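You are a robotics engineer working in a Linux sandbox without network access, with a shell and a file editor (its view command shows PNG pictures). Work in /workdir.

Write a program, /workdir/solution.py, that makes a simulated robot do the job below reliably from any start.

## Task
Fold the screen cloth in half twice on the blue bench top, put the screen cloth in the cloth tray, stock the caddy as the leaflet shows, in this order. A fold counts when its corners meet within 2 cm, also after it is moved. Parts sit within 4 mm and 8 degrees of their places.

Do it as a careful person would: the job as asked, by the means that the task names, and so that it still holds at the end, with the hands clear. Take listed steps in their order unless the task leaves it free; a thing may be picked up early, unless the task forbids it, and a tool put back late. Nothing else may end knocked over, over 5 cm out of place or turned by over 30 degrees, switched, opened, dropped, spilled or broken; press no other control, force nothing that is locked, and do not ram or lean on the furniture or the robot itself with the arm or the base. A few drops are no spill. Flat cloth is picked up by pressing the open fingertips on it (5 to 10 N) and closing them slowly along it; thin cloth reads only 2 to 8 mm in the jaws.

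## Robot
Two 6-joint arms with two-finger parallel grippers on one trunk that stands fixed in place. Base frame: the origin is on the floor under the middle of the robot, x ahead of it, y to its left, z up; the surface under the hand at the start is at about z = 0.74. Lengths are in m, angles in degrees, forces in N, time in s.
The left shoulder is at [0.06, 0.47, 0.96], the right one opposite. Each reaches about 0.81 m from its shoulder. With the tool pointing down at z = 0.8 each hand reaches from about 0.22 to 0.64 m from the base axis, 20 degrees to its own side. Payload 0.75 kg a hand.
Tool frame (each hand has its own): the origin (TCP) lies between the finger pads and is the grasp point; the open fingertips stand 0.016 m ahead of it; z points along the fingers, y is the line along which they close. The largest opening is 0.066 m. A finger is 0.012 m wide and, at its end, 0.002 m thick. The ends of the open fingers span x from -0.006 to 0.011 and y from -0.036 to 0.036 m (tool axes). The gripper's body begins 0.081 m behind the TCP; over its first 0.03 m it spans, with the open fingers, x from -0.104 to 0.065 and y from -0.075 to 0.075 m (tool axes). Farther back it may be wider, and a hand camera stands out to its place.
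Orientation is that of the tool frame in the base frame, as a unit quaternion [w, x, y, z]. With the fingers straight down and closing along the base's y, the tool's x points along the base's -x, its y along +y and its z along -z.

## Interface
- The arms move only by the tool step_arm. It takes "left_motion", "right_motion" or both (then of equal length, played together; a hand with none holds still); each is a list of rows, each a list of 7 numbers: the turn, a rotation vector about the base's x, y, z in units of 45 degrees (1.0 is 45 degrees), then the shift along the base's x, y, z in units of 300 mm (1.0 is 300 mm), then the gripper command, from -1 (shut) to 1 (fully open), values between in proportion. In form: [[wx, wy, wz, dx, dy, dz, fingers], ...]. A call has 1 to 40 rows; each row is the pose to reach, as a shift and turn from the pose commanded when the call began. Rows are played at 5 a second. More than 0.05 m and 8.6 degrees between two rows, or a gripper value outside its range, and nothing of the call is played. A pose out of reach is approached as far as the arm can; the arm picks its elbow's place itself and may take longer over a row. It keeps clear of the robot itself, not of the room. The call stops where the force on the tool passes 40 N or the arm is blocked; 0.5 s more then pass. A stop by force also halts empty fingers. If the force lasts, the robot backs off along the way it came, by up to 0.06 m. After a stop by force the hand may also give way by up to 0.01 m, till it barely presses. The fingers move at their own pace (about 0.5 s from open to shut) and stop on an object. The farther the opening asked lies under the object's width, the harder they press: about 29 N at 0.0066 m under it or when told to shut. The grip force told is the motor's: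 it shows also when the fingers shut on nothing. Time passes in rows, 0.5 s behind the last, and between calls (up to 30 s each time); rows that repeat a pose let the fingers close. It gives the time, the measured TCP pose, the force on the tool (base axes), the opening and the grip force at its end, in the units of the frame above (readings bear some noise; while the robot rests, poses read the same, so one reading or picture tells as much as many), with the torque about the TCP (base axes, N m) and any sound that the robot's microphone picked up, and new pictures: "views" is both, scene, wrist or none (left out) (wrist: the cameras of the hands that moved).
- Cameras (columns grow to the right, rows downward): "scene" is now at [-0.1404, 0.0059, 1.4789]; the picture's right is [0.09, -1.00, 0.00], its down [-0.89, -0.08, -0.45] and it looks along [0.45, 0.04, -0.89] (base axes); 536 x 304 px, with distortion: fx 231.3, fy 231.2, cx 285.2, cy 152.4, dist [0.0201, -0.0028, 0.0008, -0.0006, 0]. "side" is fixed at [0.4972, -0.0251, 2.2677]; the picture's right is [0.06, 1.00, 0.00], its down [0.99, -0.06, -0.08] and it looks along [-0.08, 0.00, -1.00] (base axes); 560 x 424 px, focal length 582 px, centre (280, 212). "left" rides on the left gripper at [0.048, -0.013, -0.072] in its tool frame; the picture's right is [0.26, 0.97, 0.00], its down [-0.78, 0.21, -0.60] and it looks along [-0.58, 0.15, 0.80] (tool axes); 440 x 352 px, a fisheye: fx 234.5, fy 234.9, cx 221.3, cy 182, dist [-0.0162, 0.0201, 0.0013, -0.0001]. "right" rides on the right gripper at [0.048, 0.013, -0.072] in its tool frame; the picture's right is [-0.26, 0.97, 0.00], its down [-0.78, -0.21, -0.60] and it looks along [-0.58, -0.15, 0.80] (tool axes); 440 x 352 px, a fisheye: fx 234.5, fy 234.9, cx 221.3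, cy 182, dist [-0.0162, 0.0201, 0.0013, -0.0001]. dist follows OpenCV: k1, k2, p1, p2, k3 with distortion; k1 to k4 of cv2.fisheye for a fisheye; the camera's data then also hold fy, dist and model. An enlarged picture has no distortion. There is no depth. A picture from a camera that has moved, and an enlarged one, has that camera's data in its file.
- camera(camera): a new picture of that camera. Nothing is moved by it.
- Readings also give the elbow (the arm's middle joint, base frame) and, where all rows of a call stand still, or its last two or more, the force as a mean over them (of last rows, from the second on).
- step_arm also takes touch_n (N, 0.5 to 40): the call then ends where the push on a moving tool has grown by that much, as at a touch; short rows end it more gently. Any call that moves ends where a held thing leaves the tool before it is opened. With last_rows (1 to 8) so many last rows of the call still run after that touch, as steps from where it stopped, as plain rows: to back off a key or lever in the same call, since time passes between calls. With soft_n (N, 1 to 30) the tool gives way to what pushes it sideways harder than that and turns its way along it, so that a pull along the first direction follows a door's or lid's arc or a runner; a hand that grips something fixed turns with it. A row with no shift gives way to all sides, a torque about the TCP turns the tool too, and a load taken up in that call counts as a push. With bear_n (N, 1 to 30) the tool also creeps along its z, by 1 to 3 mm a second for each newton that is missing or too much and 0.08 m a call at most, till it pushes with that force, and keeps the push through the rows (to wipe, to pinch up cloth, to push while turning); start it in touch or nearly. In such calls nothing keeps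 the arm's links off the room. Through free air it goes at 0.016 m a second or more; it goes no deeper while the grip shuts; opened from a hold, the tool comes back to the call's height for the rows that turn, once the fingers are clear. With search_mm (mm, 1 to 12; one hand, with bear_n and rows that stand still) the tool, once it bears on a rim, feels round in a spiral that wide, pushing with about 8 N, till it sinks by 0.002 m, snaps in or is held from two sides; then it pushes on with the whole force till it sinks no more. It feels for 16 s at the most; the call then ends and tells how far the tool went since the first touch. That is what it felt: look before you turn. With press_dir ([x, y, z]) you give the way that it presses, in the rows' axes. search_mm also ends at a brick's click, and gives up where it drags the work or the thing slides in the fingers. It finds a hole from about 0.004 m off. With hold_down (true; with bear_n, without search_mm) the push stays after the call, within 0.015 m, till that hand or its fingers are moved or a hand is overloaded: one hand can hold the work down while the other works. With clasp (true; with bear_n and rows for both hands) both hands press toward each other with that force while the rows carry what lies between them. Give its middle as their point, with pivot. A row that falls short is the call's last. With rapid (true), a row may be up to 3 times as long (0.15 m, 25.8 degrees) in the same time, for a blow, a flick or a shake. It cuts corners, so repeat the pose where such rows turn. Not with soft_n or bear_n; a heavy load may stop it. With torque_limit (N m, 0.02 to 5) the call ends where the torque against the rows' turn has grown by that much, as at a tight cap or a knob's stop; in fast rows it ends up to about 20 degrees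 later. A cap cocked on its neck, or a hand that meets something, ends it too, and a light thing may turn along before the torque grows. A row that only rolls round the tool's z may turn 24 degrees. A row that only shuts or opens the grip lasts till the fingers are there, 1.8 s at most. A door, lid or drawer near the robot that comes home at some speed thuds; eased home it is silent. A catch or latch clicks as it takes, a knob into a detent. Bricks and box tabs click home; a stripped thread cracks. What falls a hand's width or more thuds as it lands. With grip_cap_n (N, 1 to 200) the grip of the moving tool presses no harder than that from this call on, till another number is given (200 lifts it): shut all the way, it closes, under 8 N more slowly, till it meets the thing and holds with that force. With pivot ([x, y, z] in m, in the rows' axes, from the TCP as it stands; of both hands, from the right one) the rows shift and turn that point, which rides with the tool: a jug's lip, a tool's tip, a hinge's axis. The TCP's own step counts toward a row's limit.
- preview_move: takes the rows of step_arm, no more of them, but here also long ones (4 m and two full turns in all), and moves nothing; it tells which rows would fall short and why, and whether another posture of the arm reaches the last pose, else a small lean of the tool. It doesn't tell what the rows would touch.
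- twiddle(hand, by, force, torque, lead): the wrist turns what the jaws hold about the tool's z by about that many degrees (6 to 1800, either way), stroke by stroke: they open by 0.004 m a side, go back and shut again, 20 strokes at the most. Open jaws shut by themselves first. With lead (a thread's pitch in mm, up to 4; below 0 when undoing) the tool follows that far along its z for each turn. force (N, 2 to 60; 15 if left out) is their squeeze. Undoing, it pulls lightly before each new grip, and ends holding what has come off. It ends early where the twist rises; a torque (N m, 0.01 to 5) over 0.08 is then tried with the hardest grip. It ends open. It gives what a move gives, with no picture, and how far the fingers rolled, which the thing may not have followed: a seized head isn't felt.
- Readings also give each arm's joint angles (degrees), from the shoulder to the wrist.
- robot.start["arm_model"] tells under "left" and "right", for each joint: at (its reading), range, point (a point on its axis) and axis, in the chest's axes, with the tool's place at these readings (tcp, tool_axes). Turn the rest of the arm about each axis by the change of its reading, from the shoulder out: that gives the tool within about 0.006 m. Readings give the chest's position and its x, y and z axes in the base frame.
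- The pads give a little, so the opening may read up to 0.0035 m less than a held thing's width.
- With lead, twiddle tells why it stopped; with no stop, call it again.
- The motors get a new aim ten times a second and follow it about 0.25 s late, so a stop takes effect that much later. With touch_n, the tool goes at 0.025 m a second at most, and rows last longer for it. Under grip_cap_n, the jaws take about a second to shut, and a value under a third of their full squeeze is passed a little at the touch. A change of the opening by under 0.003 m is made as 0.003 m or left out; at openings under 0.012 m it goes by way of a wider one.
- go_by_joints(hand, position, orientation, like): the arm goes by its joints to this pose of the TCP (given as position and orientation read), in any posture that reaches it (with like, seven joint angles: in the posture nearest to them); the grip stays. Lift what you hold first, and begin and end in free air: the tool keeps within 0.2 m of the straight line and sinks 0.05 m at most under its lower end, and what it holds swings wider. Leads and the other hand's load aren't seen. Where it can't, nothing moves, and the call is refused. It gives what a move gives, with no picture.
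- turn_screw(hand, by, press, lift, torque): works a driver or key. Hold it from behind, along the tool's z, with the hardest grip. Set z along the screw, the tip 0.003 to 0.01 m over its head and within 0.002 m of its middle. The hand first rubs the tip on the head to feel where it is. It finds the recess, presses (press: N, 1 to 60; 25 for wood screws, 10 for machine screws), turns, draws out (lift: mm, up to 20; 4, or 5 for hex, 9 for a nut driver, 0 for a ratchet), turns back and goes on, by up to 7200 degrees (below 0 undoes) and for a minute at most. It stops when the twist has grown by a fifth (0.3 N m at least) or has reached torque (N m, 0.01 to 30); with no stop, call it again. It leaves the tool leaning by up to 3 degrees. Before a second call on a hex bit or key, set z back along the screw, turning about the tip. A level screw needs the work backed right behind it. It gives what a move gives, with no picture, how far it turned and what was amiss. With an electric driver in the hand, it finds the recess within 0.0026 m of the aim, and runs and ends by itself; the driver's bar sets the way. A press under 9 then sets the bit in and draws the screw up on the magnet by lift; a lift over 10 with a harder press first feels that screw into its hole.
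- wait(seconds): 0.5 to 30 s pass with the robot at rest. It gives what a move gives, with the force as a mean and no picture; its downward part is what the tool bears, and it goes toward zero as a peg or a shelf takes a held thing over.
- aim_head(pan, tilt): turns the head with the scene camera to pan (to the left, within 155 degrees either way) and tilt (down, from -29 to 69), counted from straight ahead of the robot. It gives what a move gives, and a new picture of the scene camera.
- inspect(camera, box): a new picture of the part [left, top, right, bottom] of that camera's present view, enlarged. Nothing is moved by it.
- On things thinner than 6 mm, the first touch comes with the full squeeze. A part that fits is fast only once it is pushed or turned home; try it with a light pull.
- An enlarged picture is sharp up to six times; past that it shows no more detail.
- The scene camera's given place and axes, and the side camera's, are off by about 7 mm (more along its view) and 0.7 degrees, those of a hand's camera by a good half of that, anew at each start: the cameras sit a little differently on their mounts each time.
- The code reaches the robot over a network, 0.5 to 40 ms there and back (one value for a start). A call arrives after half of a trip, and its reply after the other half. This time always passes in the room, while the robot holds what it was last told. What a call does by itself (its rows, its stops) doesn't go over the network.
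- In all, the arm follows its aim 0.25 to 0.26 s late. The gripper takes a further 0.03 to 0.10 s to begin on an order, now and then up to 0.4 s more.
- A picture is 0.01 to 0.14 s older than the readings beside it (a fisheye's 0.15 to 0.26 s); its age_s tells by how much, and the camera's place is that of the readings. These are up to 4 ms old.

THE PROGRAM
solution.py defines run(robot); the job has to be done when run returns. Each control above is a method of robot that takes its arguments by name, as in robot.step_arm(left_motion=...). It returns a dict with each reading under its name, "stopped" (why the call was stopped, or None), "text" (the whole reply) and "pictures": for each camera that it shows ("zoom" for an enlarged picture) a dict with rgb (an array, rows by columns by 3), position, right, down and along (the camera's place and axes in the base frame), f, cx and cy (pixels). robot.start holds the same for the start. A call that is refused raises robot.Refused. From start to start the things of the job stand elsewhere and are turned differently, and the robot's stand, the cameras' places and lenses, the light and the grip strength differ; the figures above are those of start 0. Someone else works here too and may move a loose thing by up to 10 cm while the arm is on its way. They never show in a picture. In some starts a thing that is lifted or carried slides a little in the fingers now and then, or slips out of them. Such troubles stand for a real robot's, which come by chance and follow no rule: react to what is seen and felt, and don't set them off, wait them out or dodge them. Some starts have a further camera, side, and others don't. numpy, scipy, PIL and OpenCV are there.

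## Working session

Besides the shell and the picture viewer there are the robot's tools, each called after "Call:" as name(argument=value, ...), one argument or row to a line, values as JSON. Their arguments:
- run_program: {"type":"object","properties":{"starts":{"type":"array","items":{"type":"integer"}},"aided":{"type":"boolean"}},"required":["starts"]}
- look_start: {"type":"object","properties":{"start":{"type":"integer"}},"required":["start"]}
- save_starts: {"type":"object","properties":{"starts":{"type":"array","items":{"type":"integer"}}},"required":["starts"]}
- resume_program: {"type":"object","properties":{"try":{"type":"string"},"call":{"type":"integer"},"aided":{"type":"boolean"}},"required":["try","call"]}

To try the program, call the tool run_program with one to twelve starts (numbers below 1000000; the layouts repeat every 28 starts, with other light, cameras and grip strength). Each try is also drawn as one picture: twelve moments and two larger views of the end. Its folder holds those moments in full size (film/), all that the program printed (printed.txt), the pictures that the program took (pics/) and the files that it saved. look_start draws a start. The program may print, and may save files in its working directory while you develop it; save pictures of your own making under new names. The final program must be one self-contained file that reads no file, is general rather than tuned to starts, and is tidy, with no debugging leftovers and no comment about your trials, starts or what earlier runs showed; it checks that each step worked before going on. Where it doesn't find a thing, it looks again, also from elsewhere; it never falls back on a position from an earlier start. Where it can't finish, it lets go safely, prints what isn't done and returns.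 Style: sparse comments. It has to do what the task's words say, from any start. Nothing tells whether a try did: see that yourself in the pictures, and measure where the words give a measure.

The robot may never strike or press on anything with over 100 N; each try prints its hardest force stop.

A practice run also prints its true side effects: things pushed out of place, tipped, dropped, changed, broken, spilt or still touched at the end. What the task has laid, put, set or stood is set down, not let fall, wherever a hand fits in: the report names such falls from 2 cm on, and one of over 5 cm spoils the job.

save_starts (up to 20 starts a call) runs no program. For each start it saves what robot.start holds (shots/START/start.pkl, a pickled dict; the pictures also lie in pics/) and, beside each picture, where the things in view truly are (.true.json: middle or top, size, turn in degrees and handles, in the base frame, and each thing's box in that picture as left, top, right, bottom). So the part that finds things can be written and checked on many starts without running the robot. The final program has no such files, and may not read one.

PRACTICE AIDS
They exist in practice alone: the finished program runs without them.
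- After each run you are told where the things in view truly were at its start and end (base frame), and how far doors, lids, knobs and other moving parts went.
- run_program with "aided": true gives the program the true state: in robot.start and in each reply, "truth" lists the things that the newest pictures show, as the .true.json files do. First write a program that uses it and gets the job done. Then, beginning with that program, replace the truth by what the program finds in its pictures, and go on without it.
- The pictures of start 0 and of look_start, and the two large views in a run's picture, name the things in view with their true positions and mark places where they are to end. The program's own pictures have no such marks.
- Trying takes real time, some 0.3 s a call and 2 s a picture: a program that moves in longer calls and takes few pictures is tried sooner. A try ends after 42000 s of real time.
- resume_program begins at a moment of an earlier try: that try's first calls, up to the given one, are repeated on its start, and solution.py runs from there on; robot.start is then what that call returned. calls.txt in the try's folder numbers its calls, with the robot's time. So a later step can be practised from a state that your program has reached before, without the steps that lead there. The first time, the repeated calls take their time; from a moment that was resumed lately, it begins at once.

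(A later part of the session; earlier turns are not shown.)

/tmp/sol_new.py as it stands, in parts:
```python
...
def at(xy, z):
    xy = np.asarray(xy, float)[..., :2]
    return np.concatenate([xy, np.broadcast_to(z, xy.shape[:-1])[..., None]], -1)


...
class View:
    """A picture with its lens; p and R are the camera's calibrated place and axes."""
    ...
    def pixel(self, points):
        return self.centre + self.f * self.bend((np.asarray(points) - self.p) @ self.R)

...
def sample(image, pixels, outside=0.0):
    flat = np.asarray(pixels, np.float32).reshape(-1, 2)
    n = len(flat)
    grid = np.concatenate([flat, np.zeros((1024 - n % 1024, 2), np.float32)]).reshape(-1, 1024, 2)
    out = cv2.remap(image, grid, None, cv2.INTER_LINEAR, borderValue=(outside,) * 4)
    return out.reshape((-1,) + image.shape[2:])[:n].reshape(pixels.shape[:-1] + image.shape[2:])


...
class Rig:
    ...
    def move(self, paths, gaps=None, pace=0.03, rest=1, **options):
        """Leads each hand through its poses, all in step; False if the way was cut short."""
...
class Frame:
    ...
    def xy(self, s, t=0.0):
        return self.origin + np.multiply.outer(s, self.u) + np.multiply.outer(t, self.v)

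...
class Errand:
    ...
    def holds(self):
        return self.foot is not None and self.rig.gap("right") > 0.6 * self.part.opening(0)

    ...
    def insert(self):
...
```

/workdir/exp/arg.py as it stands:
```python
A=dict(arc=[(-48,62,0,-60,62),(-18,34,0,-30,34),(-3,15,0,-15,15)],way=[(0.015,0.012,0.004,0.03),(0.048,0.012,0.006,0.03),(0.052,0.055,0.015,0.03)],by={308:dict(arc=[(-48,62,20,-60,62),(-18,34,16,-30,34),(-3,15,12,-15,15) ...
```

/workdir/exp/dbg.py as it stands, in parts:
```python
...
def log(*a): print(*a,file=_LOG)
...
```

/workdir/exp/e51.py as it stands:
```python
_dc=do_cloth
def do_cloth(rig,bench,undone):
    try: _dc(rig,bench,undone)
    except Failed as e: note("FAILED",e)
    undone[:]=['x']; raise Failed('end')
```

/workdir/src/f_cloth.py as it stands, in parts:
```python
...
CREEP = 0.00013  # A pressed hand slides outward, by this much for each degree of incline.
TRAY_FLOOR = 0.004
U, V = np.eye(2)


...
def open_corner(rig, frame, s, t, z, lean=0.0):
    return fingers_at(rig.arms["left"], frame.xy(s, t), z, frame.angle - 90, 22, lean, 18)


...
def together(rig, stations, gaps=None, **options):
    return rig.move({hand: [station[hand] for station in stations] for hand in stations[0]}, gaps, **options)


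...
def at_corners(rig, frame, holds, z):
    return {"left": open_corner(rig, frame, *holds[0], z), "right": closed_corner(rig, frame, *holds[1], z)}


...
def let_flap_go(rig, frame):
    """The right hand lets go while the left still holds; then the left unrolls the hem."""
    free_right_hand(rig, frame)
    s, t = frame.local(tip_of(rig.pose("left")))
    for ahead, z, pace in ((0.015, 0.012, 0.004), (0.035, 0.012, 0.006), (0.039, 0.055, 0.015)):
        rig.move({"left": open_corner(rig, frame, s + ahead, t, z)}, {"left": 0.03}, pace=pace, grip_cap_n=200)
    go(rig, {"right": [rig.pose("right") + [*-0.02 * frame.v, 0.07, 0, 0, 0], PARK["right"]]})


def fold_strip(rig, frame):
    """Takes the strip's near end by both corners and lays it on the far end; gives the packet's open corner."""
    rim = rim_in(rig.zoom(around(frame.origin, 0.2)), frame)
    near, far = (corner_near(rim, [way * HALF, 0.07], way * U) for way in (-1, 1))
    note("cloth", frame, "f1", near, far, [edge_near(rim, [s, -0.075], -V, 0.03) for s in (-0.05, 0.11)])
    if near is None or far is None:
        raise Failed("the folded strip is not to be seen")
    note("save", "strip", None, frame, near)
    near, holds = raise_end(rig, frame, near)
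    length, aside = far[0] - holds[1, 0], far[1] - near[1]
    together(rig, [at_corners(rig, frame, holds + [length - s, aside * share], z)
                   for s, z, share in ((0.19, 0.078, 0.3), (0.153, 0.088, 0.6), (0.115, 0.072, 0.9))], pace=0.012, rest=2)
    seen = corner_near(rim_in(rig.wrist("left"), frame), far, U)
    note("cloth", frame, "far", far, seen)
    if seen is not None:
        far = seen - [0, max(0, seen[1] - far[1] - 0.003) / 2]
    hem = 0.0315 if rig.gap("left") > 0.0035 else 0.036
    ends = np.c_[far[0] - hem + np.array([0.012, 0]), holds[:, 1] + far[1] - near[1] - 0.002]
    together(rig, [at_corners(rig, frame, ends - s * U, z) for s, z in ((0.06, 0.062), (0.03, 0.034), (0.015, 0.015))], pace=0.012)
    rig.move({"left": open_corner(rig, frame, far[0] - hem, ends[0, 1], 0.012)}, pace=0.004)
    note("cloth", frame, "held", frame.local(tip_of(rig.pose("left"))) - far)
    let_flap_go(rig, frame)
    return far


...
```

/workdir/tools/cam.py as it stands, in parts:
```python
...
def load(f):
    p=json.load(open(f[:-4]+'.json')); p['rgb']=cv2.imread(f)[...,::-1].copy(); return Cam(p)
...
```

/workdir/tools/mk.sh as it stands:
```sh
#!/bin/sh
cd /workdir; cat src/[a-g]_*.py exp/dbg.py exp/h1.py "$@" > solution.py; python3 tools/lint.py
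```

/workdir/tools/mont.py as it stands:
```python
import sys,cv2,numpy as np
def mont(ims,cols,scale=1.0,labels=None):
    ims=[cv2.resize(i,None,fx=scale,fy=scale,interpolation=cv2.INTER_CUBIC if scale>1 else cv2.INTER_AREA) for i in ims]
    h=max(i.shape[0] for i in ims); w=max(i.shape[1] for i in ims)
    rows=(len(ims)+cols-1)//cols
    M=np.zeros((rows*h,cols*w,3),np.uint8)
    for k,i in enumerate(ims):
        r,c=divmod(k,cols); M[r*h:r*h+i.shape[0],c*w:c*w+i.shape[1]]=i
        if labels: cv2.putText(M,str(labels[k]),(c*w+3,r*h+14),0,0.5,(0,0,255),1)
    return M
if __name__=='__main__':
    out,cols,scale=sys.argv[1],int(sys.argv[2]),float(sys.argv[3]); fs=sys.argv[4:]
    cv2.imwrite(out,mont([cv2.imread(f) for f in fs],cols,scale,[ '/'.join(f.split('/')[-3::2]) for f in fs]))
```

Call:
resume_program(
  try="301_start597",
  call=71,
  aided=true,
)

```text
start 597: the program ran to its end; ended at 141 s after 16 calls; force stops 0; side effects: none; picture: runs/310_start597/film.png
truly, at the start (base frame, m): screen cloth middle [0.484, 0.059, 0.741], its own corners [[0.342, 0.216, 0.741], [0.327, -0.082, 0.741], [0.625, -0.092, 0.742], [0.638, 0.196, 0.741]], 100% lying open; blue bench top top [0.585, 0.025, 0.74], turned -90.0 degrees; cloth tray inside top [0.435, 0.36, 0.744], turned -90.0 degrees; cleaning caddy middle [0.507, -0.409, 0.754], turned -89.0 degrees; solvent bottle middle [0.352, -0.357, 0.793], turned -1.0 degrees; screen spray middle [0.339, -0.222, 0.794], turned 50.0 degrees; finger cot tube middle [0.291, -0.343, 0.775], turned -10.0 degrees; air blower middle [0.602, -0.226, 0.794], turned 103.0 degrees; swab tube middle [0.274, -0.485, 0.783], turned -42.0 degrees; lens brush middle [0.284, -0.113, 0.78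], turned 97.0 degrees; inspection torch middle [0.351, -0.512, 0.782], turned 6.0 degrees; sticker tub middle [0.36, -0.142, 0.769], turned -89.0 degrees; leaflet middle [0.771, -0.227, 0.873], turned -97.0 degrees; cloth tray middle [0.435, 0.36, 0.752], turned -90.0 degrees
truly, at the end (base frame, m): screen cloth middle [0.498, 0.087, 0.744], its own corners [[0.572, 0.154, 0.743], [0.577, 0.146, 0.744], [0.573, 0.147, 0.753], [0.568, 0.149, 0.741]], 26% lying open; blue bench top top [0.585, 0.025, 0.74], turned -90.0 degrees; cloth tray inside top [0.435, 0.36, 0.744], turned -90.0 degrees; cleaning caddy middle [0.507, -0.409, 0.754], turned -89.0 degrees; solvent bottle middle [0.352, -0.357, 0.793], turned -1.0 degrees; screen spray middle [0.339, -0.222, 0.794], turned 50.0 degrees; finger cot tube middle [0.291, -0.343, 0.775], turned -10.0 degrees; air blower middle [0.602, -0.226, 0.794], turned 103.0 degrees; swab tube middle [0.274, -0.485, 0.783], turned -42.0 degrees; lens brush middle [0.284, -0.113, 0.78], turned 97.0 degrees; inspection torch middle [0.351, -0.512, 0.782], turned 6.0 degrees; sticker tub middle [0.36, -0.142, 0.769], turned -89.0 degrees; cloth tray middle [0.435, 0.36, 0.752], turned -90.0 degrees; pack of surface wipes middle [0.855, 0.225, 0.766], turned -93.0 degrees; leaflet middle [0.771, -0.227, 0.873], turned -97.0 degrees; box of nitrile gloves middle [0.845, 0.495, 0.773], turned -88.0 degrees
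```

```bash
cd /workdir; cat runs/{308,309,310}_*/log.txt | grep -v "^{"; rm -f /tmp/z.png; python3 tools/mont.py /tmp/z.png 4 0.9 $(for r in 308 309 310; do ls runs/${r}_*/s_*l.png; ls runs/${r}_*/s_*z.png | tail -2; done)
```

```text
d [ 0.069 -0.006] [0.0116 0.106 ]
C far #3 (4 5 2) (-101 3 100) (-102 4 68) max 144 c3 (0 0) hand (0 0 72) gap 3.0
C held #7 (6 4 3) (-28 -1 39) (-36 -1 9) max 50 c3 (1 0) hand (68 -5 12) gap 3.0
N cling #11 0.0 0.0
C s #16 (8 4 2) (24 4 0) (6 0 20) max 27 c3 (0 0) hand (120 -5 55) gap 30.0
d [ 0.069 -0.006] [0.0116 0.106 ]
C far #3 (4 5 2) (-101 3 100) (-102 4 68) max 144 c3 (0 0) hand (0 0 72) gap 3.0
C held #7 (4 4 1) (-32 -2 39) (-34 -2 7) max 53 c3 (0 0) hand (69 -5 12) gap 3.0
N cling #11 0.0 0.0
C s #16 (4 5 2) (29 -3 0) (15 -5 18) max 29 c3 (0 0) hand (121 -4 55) gap 30.0
d [ 0.069 -0.006] [0.0116 0.106 ]
C far #3 (4 5 2) (-101 3 100) (-102 4 68) max 144 c3 (0 0) hand (0 0 72) gap 3.0
C held #7 (4 4 1) (-32 -4 41) (-33 -4 10) max 54 c3 (0 0) hand (69 -7 15) gap 3.0
N cling #11 0.0 0.0
C s #16 (4 5 2) (9 -3 3) (5 -2 12) max 13 c3 (0 0) hand (122 -4 58) gap 30.0
```

View /tmp/z.png

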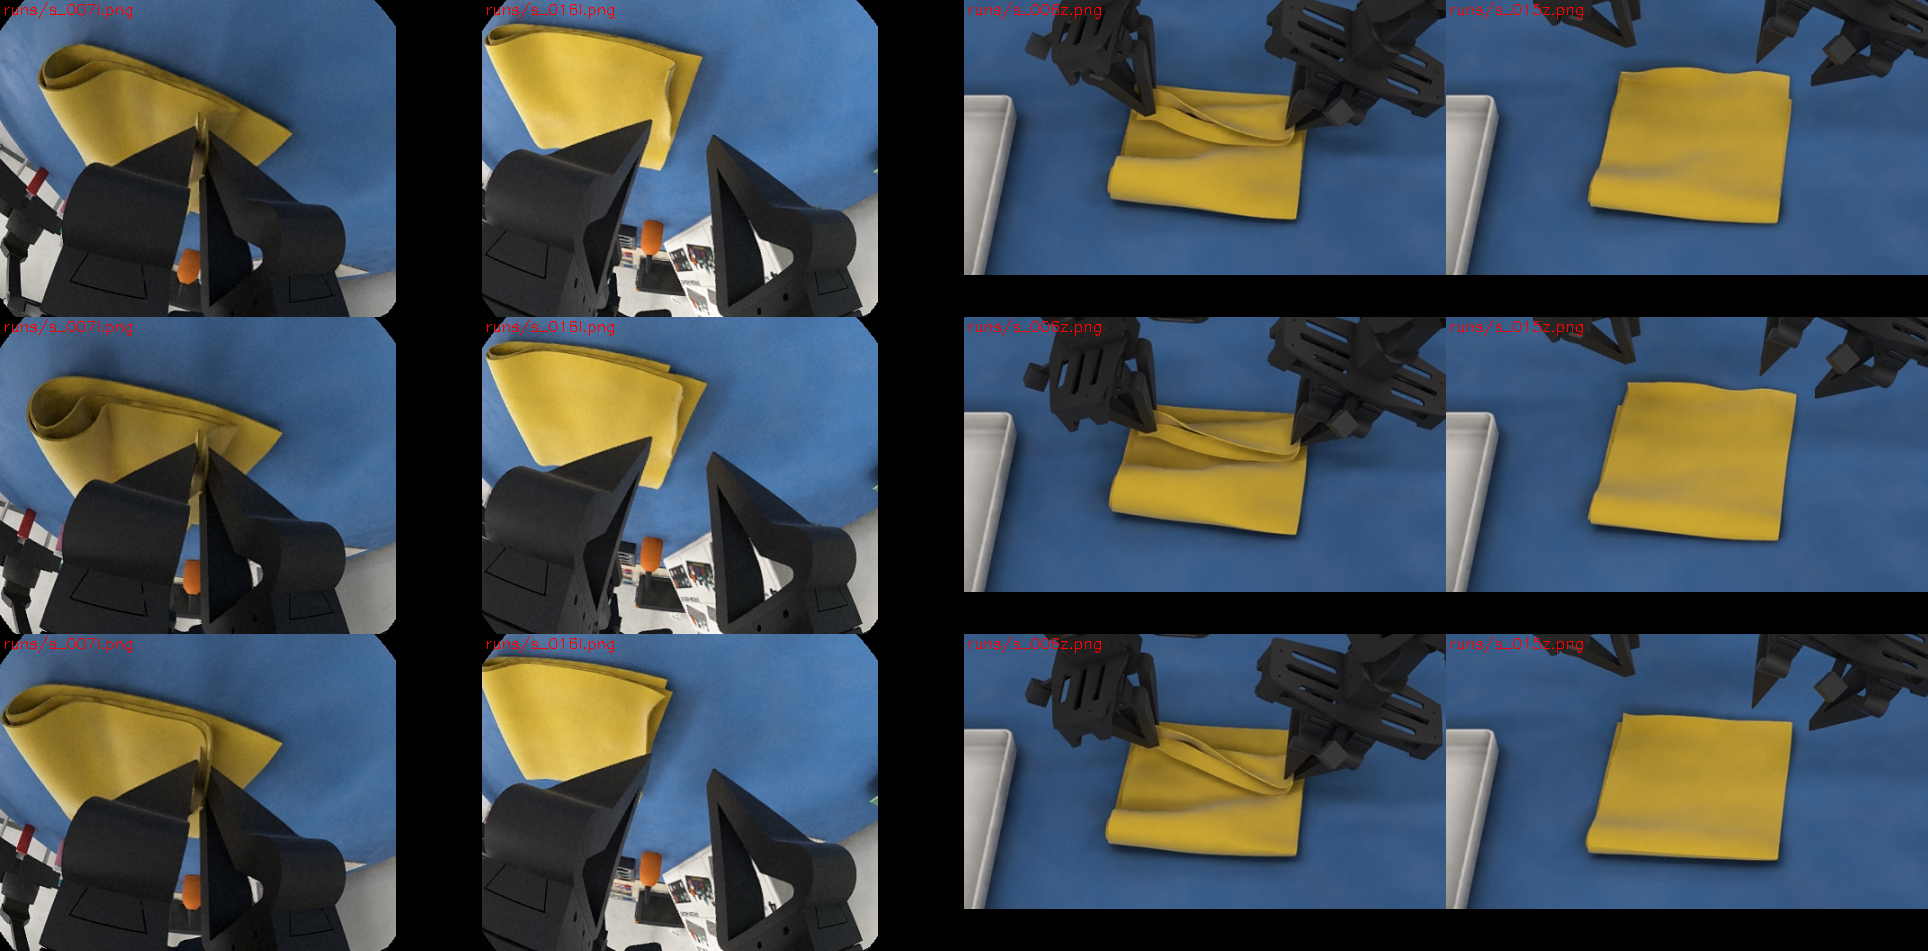

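```bash
cd /workdir; cat > tools/pk.py <<'EOF'
"""plan views of the packet at a tag"""
import sys,re,glob,pickle,numpy as np,cv2
sys.path.insert(0,'/workdir/tools'); import ost; from mont import mont
ims=[];lab=[]
for r in sys.argv[2:]:
  for d in sorted(glob.glob(f'/workdir/runs/{r}_start*')):
    L=[l for l in open(d+'/log.txt') if l.startswith('C '+sys.argv[1])]
    if not L: continue
    S,G,rig,b,frame,near=ost.load(r,int(d.split('start')[-1]))
    n=int(re.search(r'#(\d+)',L[0])[1])+1; k=pickle.load(open(d+'/k_%03dz.pkl'%n,'rb')); v=S.View.__new__(S.View); v.__dict__.update(k['view'])
    s,t=np.meshgrid(np.linspace(.19,-.01,260),np.linspace(.1,-.1,260),indexing='ij')
    i=S.sample(v.rgb.astype(np.float32),v.pixel(S.at(frame.xy(s,t),S.CLOTH_Z+.005)))[...,::-1]
    i=i+2.5*(i-cv2.GaussianBlur(i,(0,0),5)); ims.append(np.clip(i*1.15,0,255).astype(np.uint8)); lab.append(d[-3:])
cv2.imwrite('/tmp/z.png',mont(ims,6,1.0,lab))
EOF
python3 tools/pk.py f2 297 292
```

```text
(no output)
```

View /tmp/z.png

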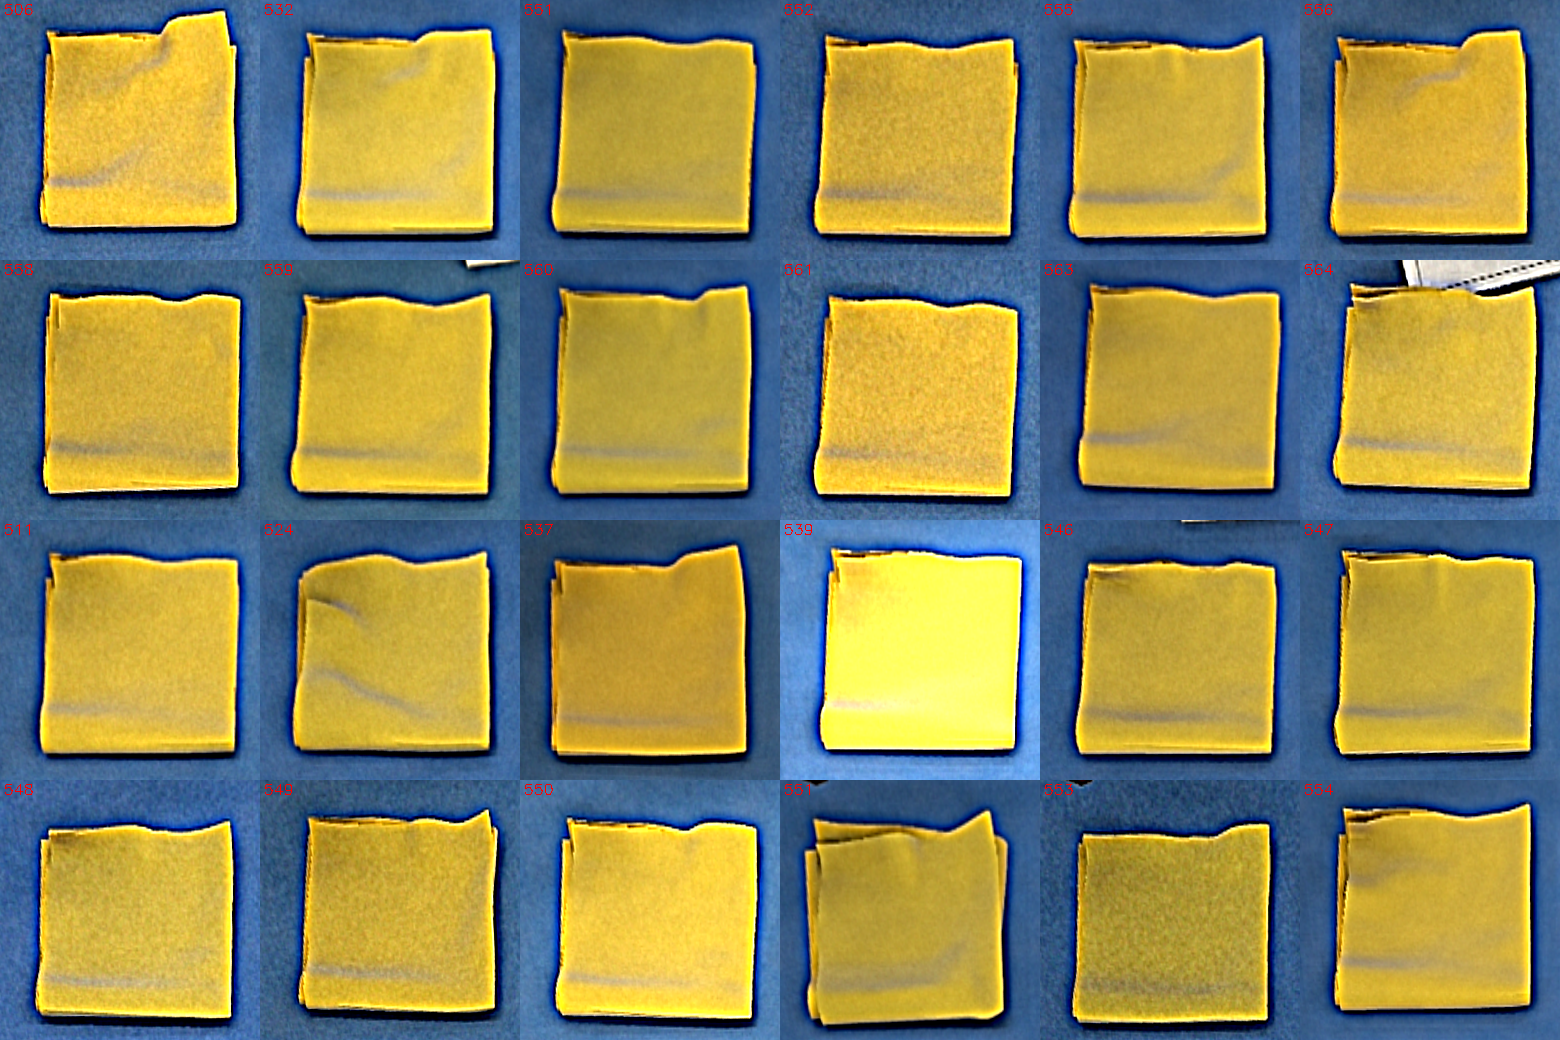

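```bash
cd /workdir && cp src/f_cloth.py old/f_cloth_301.py && python3 - <<'EOF'
s=open('src/f_cloth.py').read()
a="""    ends = np.c_[far[0] - hem + np.array([0.012, 0]), holds[:, 1] + far[1] - near[1] - 0.002]
    together(rig, [at_corners(rig, frame, ends - s * U, z) for s, z in ((0.06, 0.062), (0.03, 0.034), (0.015, 0.015))], pace=0.012)
    rig.move({"left": open_corner(rig, frame, far[0] - hem, ends[0, 1], 0.012)}, pace=0.004)
"""
b="""    # The right hand stays behind, or its stiff hem would push the flap too far.
    ends = np.c_[far[0] - hem - np.array([0, 0.028]), holds[:, 1] + far[1] - near[1] - 0.002]
    together(rig, [at_corners(rig, frame, ends - s * U, z) for s, z in ((0.046, 0.062), (0.018, 0.034), (0.003, 0.015))], pace=0.012)
    rig.move({"left": open_corner(rig, frame, *ends[0], 0.012)}, pace=0.004)
"""
assert a in s; s=s.replace(a,b)
a="((0.015, 0.012, 0.004), (0.035, 0.012, 0.006), (0.039, 0.055, 0.015))"
assert a in s; s=s.replace(a,"((0.015, 0.012, 0.004), (SWEEP, 0.012, 0.006), (SWEEP + 0.004, 0.055, 0.015))")
s=s.replace("TRAY_FLOOR = 0.004\n","TRAY_FLOOR = 0.004\nSWEEP = 0.035\n")
open('src/f_cloth.py','w').write(s)
EOF
echo "SWEEP=0.048 if START in (587,553,599,593,577,524) else 0.035" > exp/arg.py; tools/mk.sh exp/e51.py exp/arg.py
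```

```text
(no output)
```

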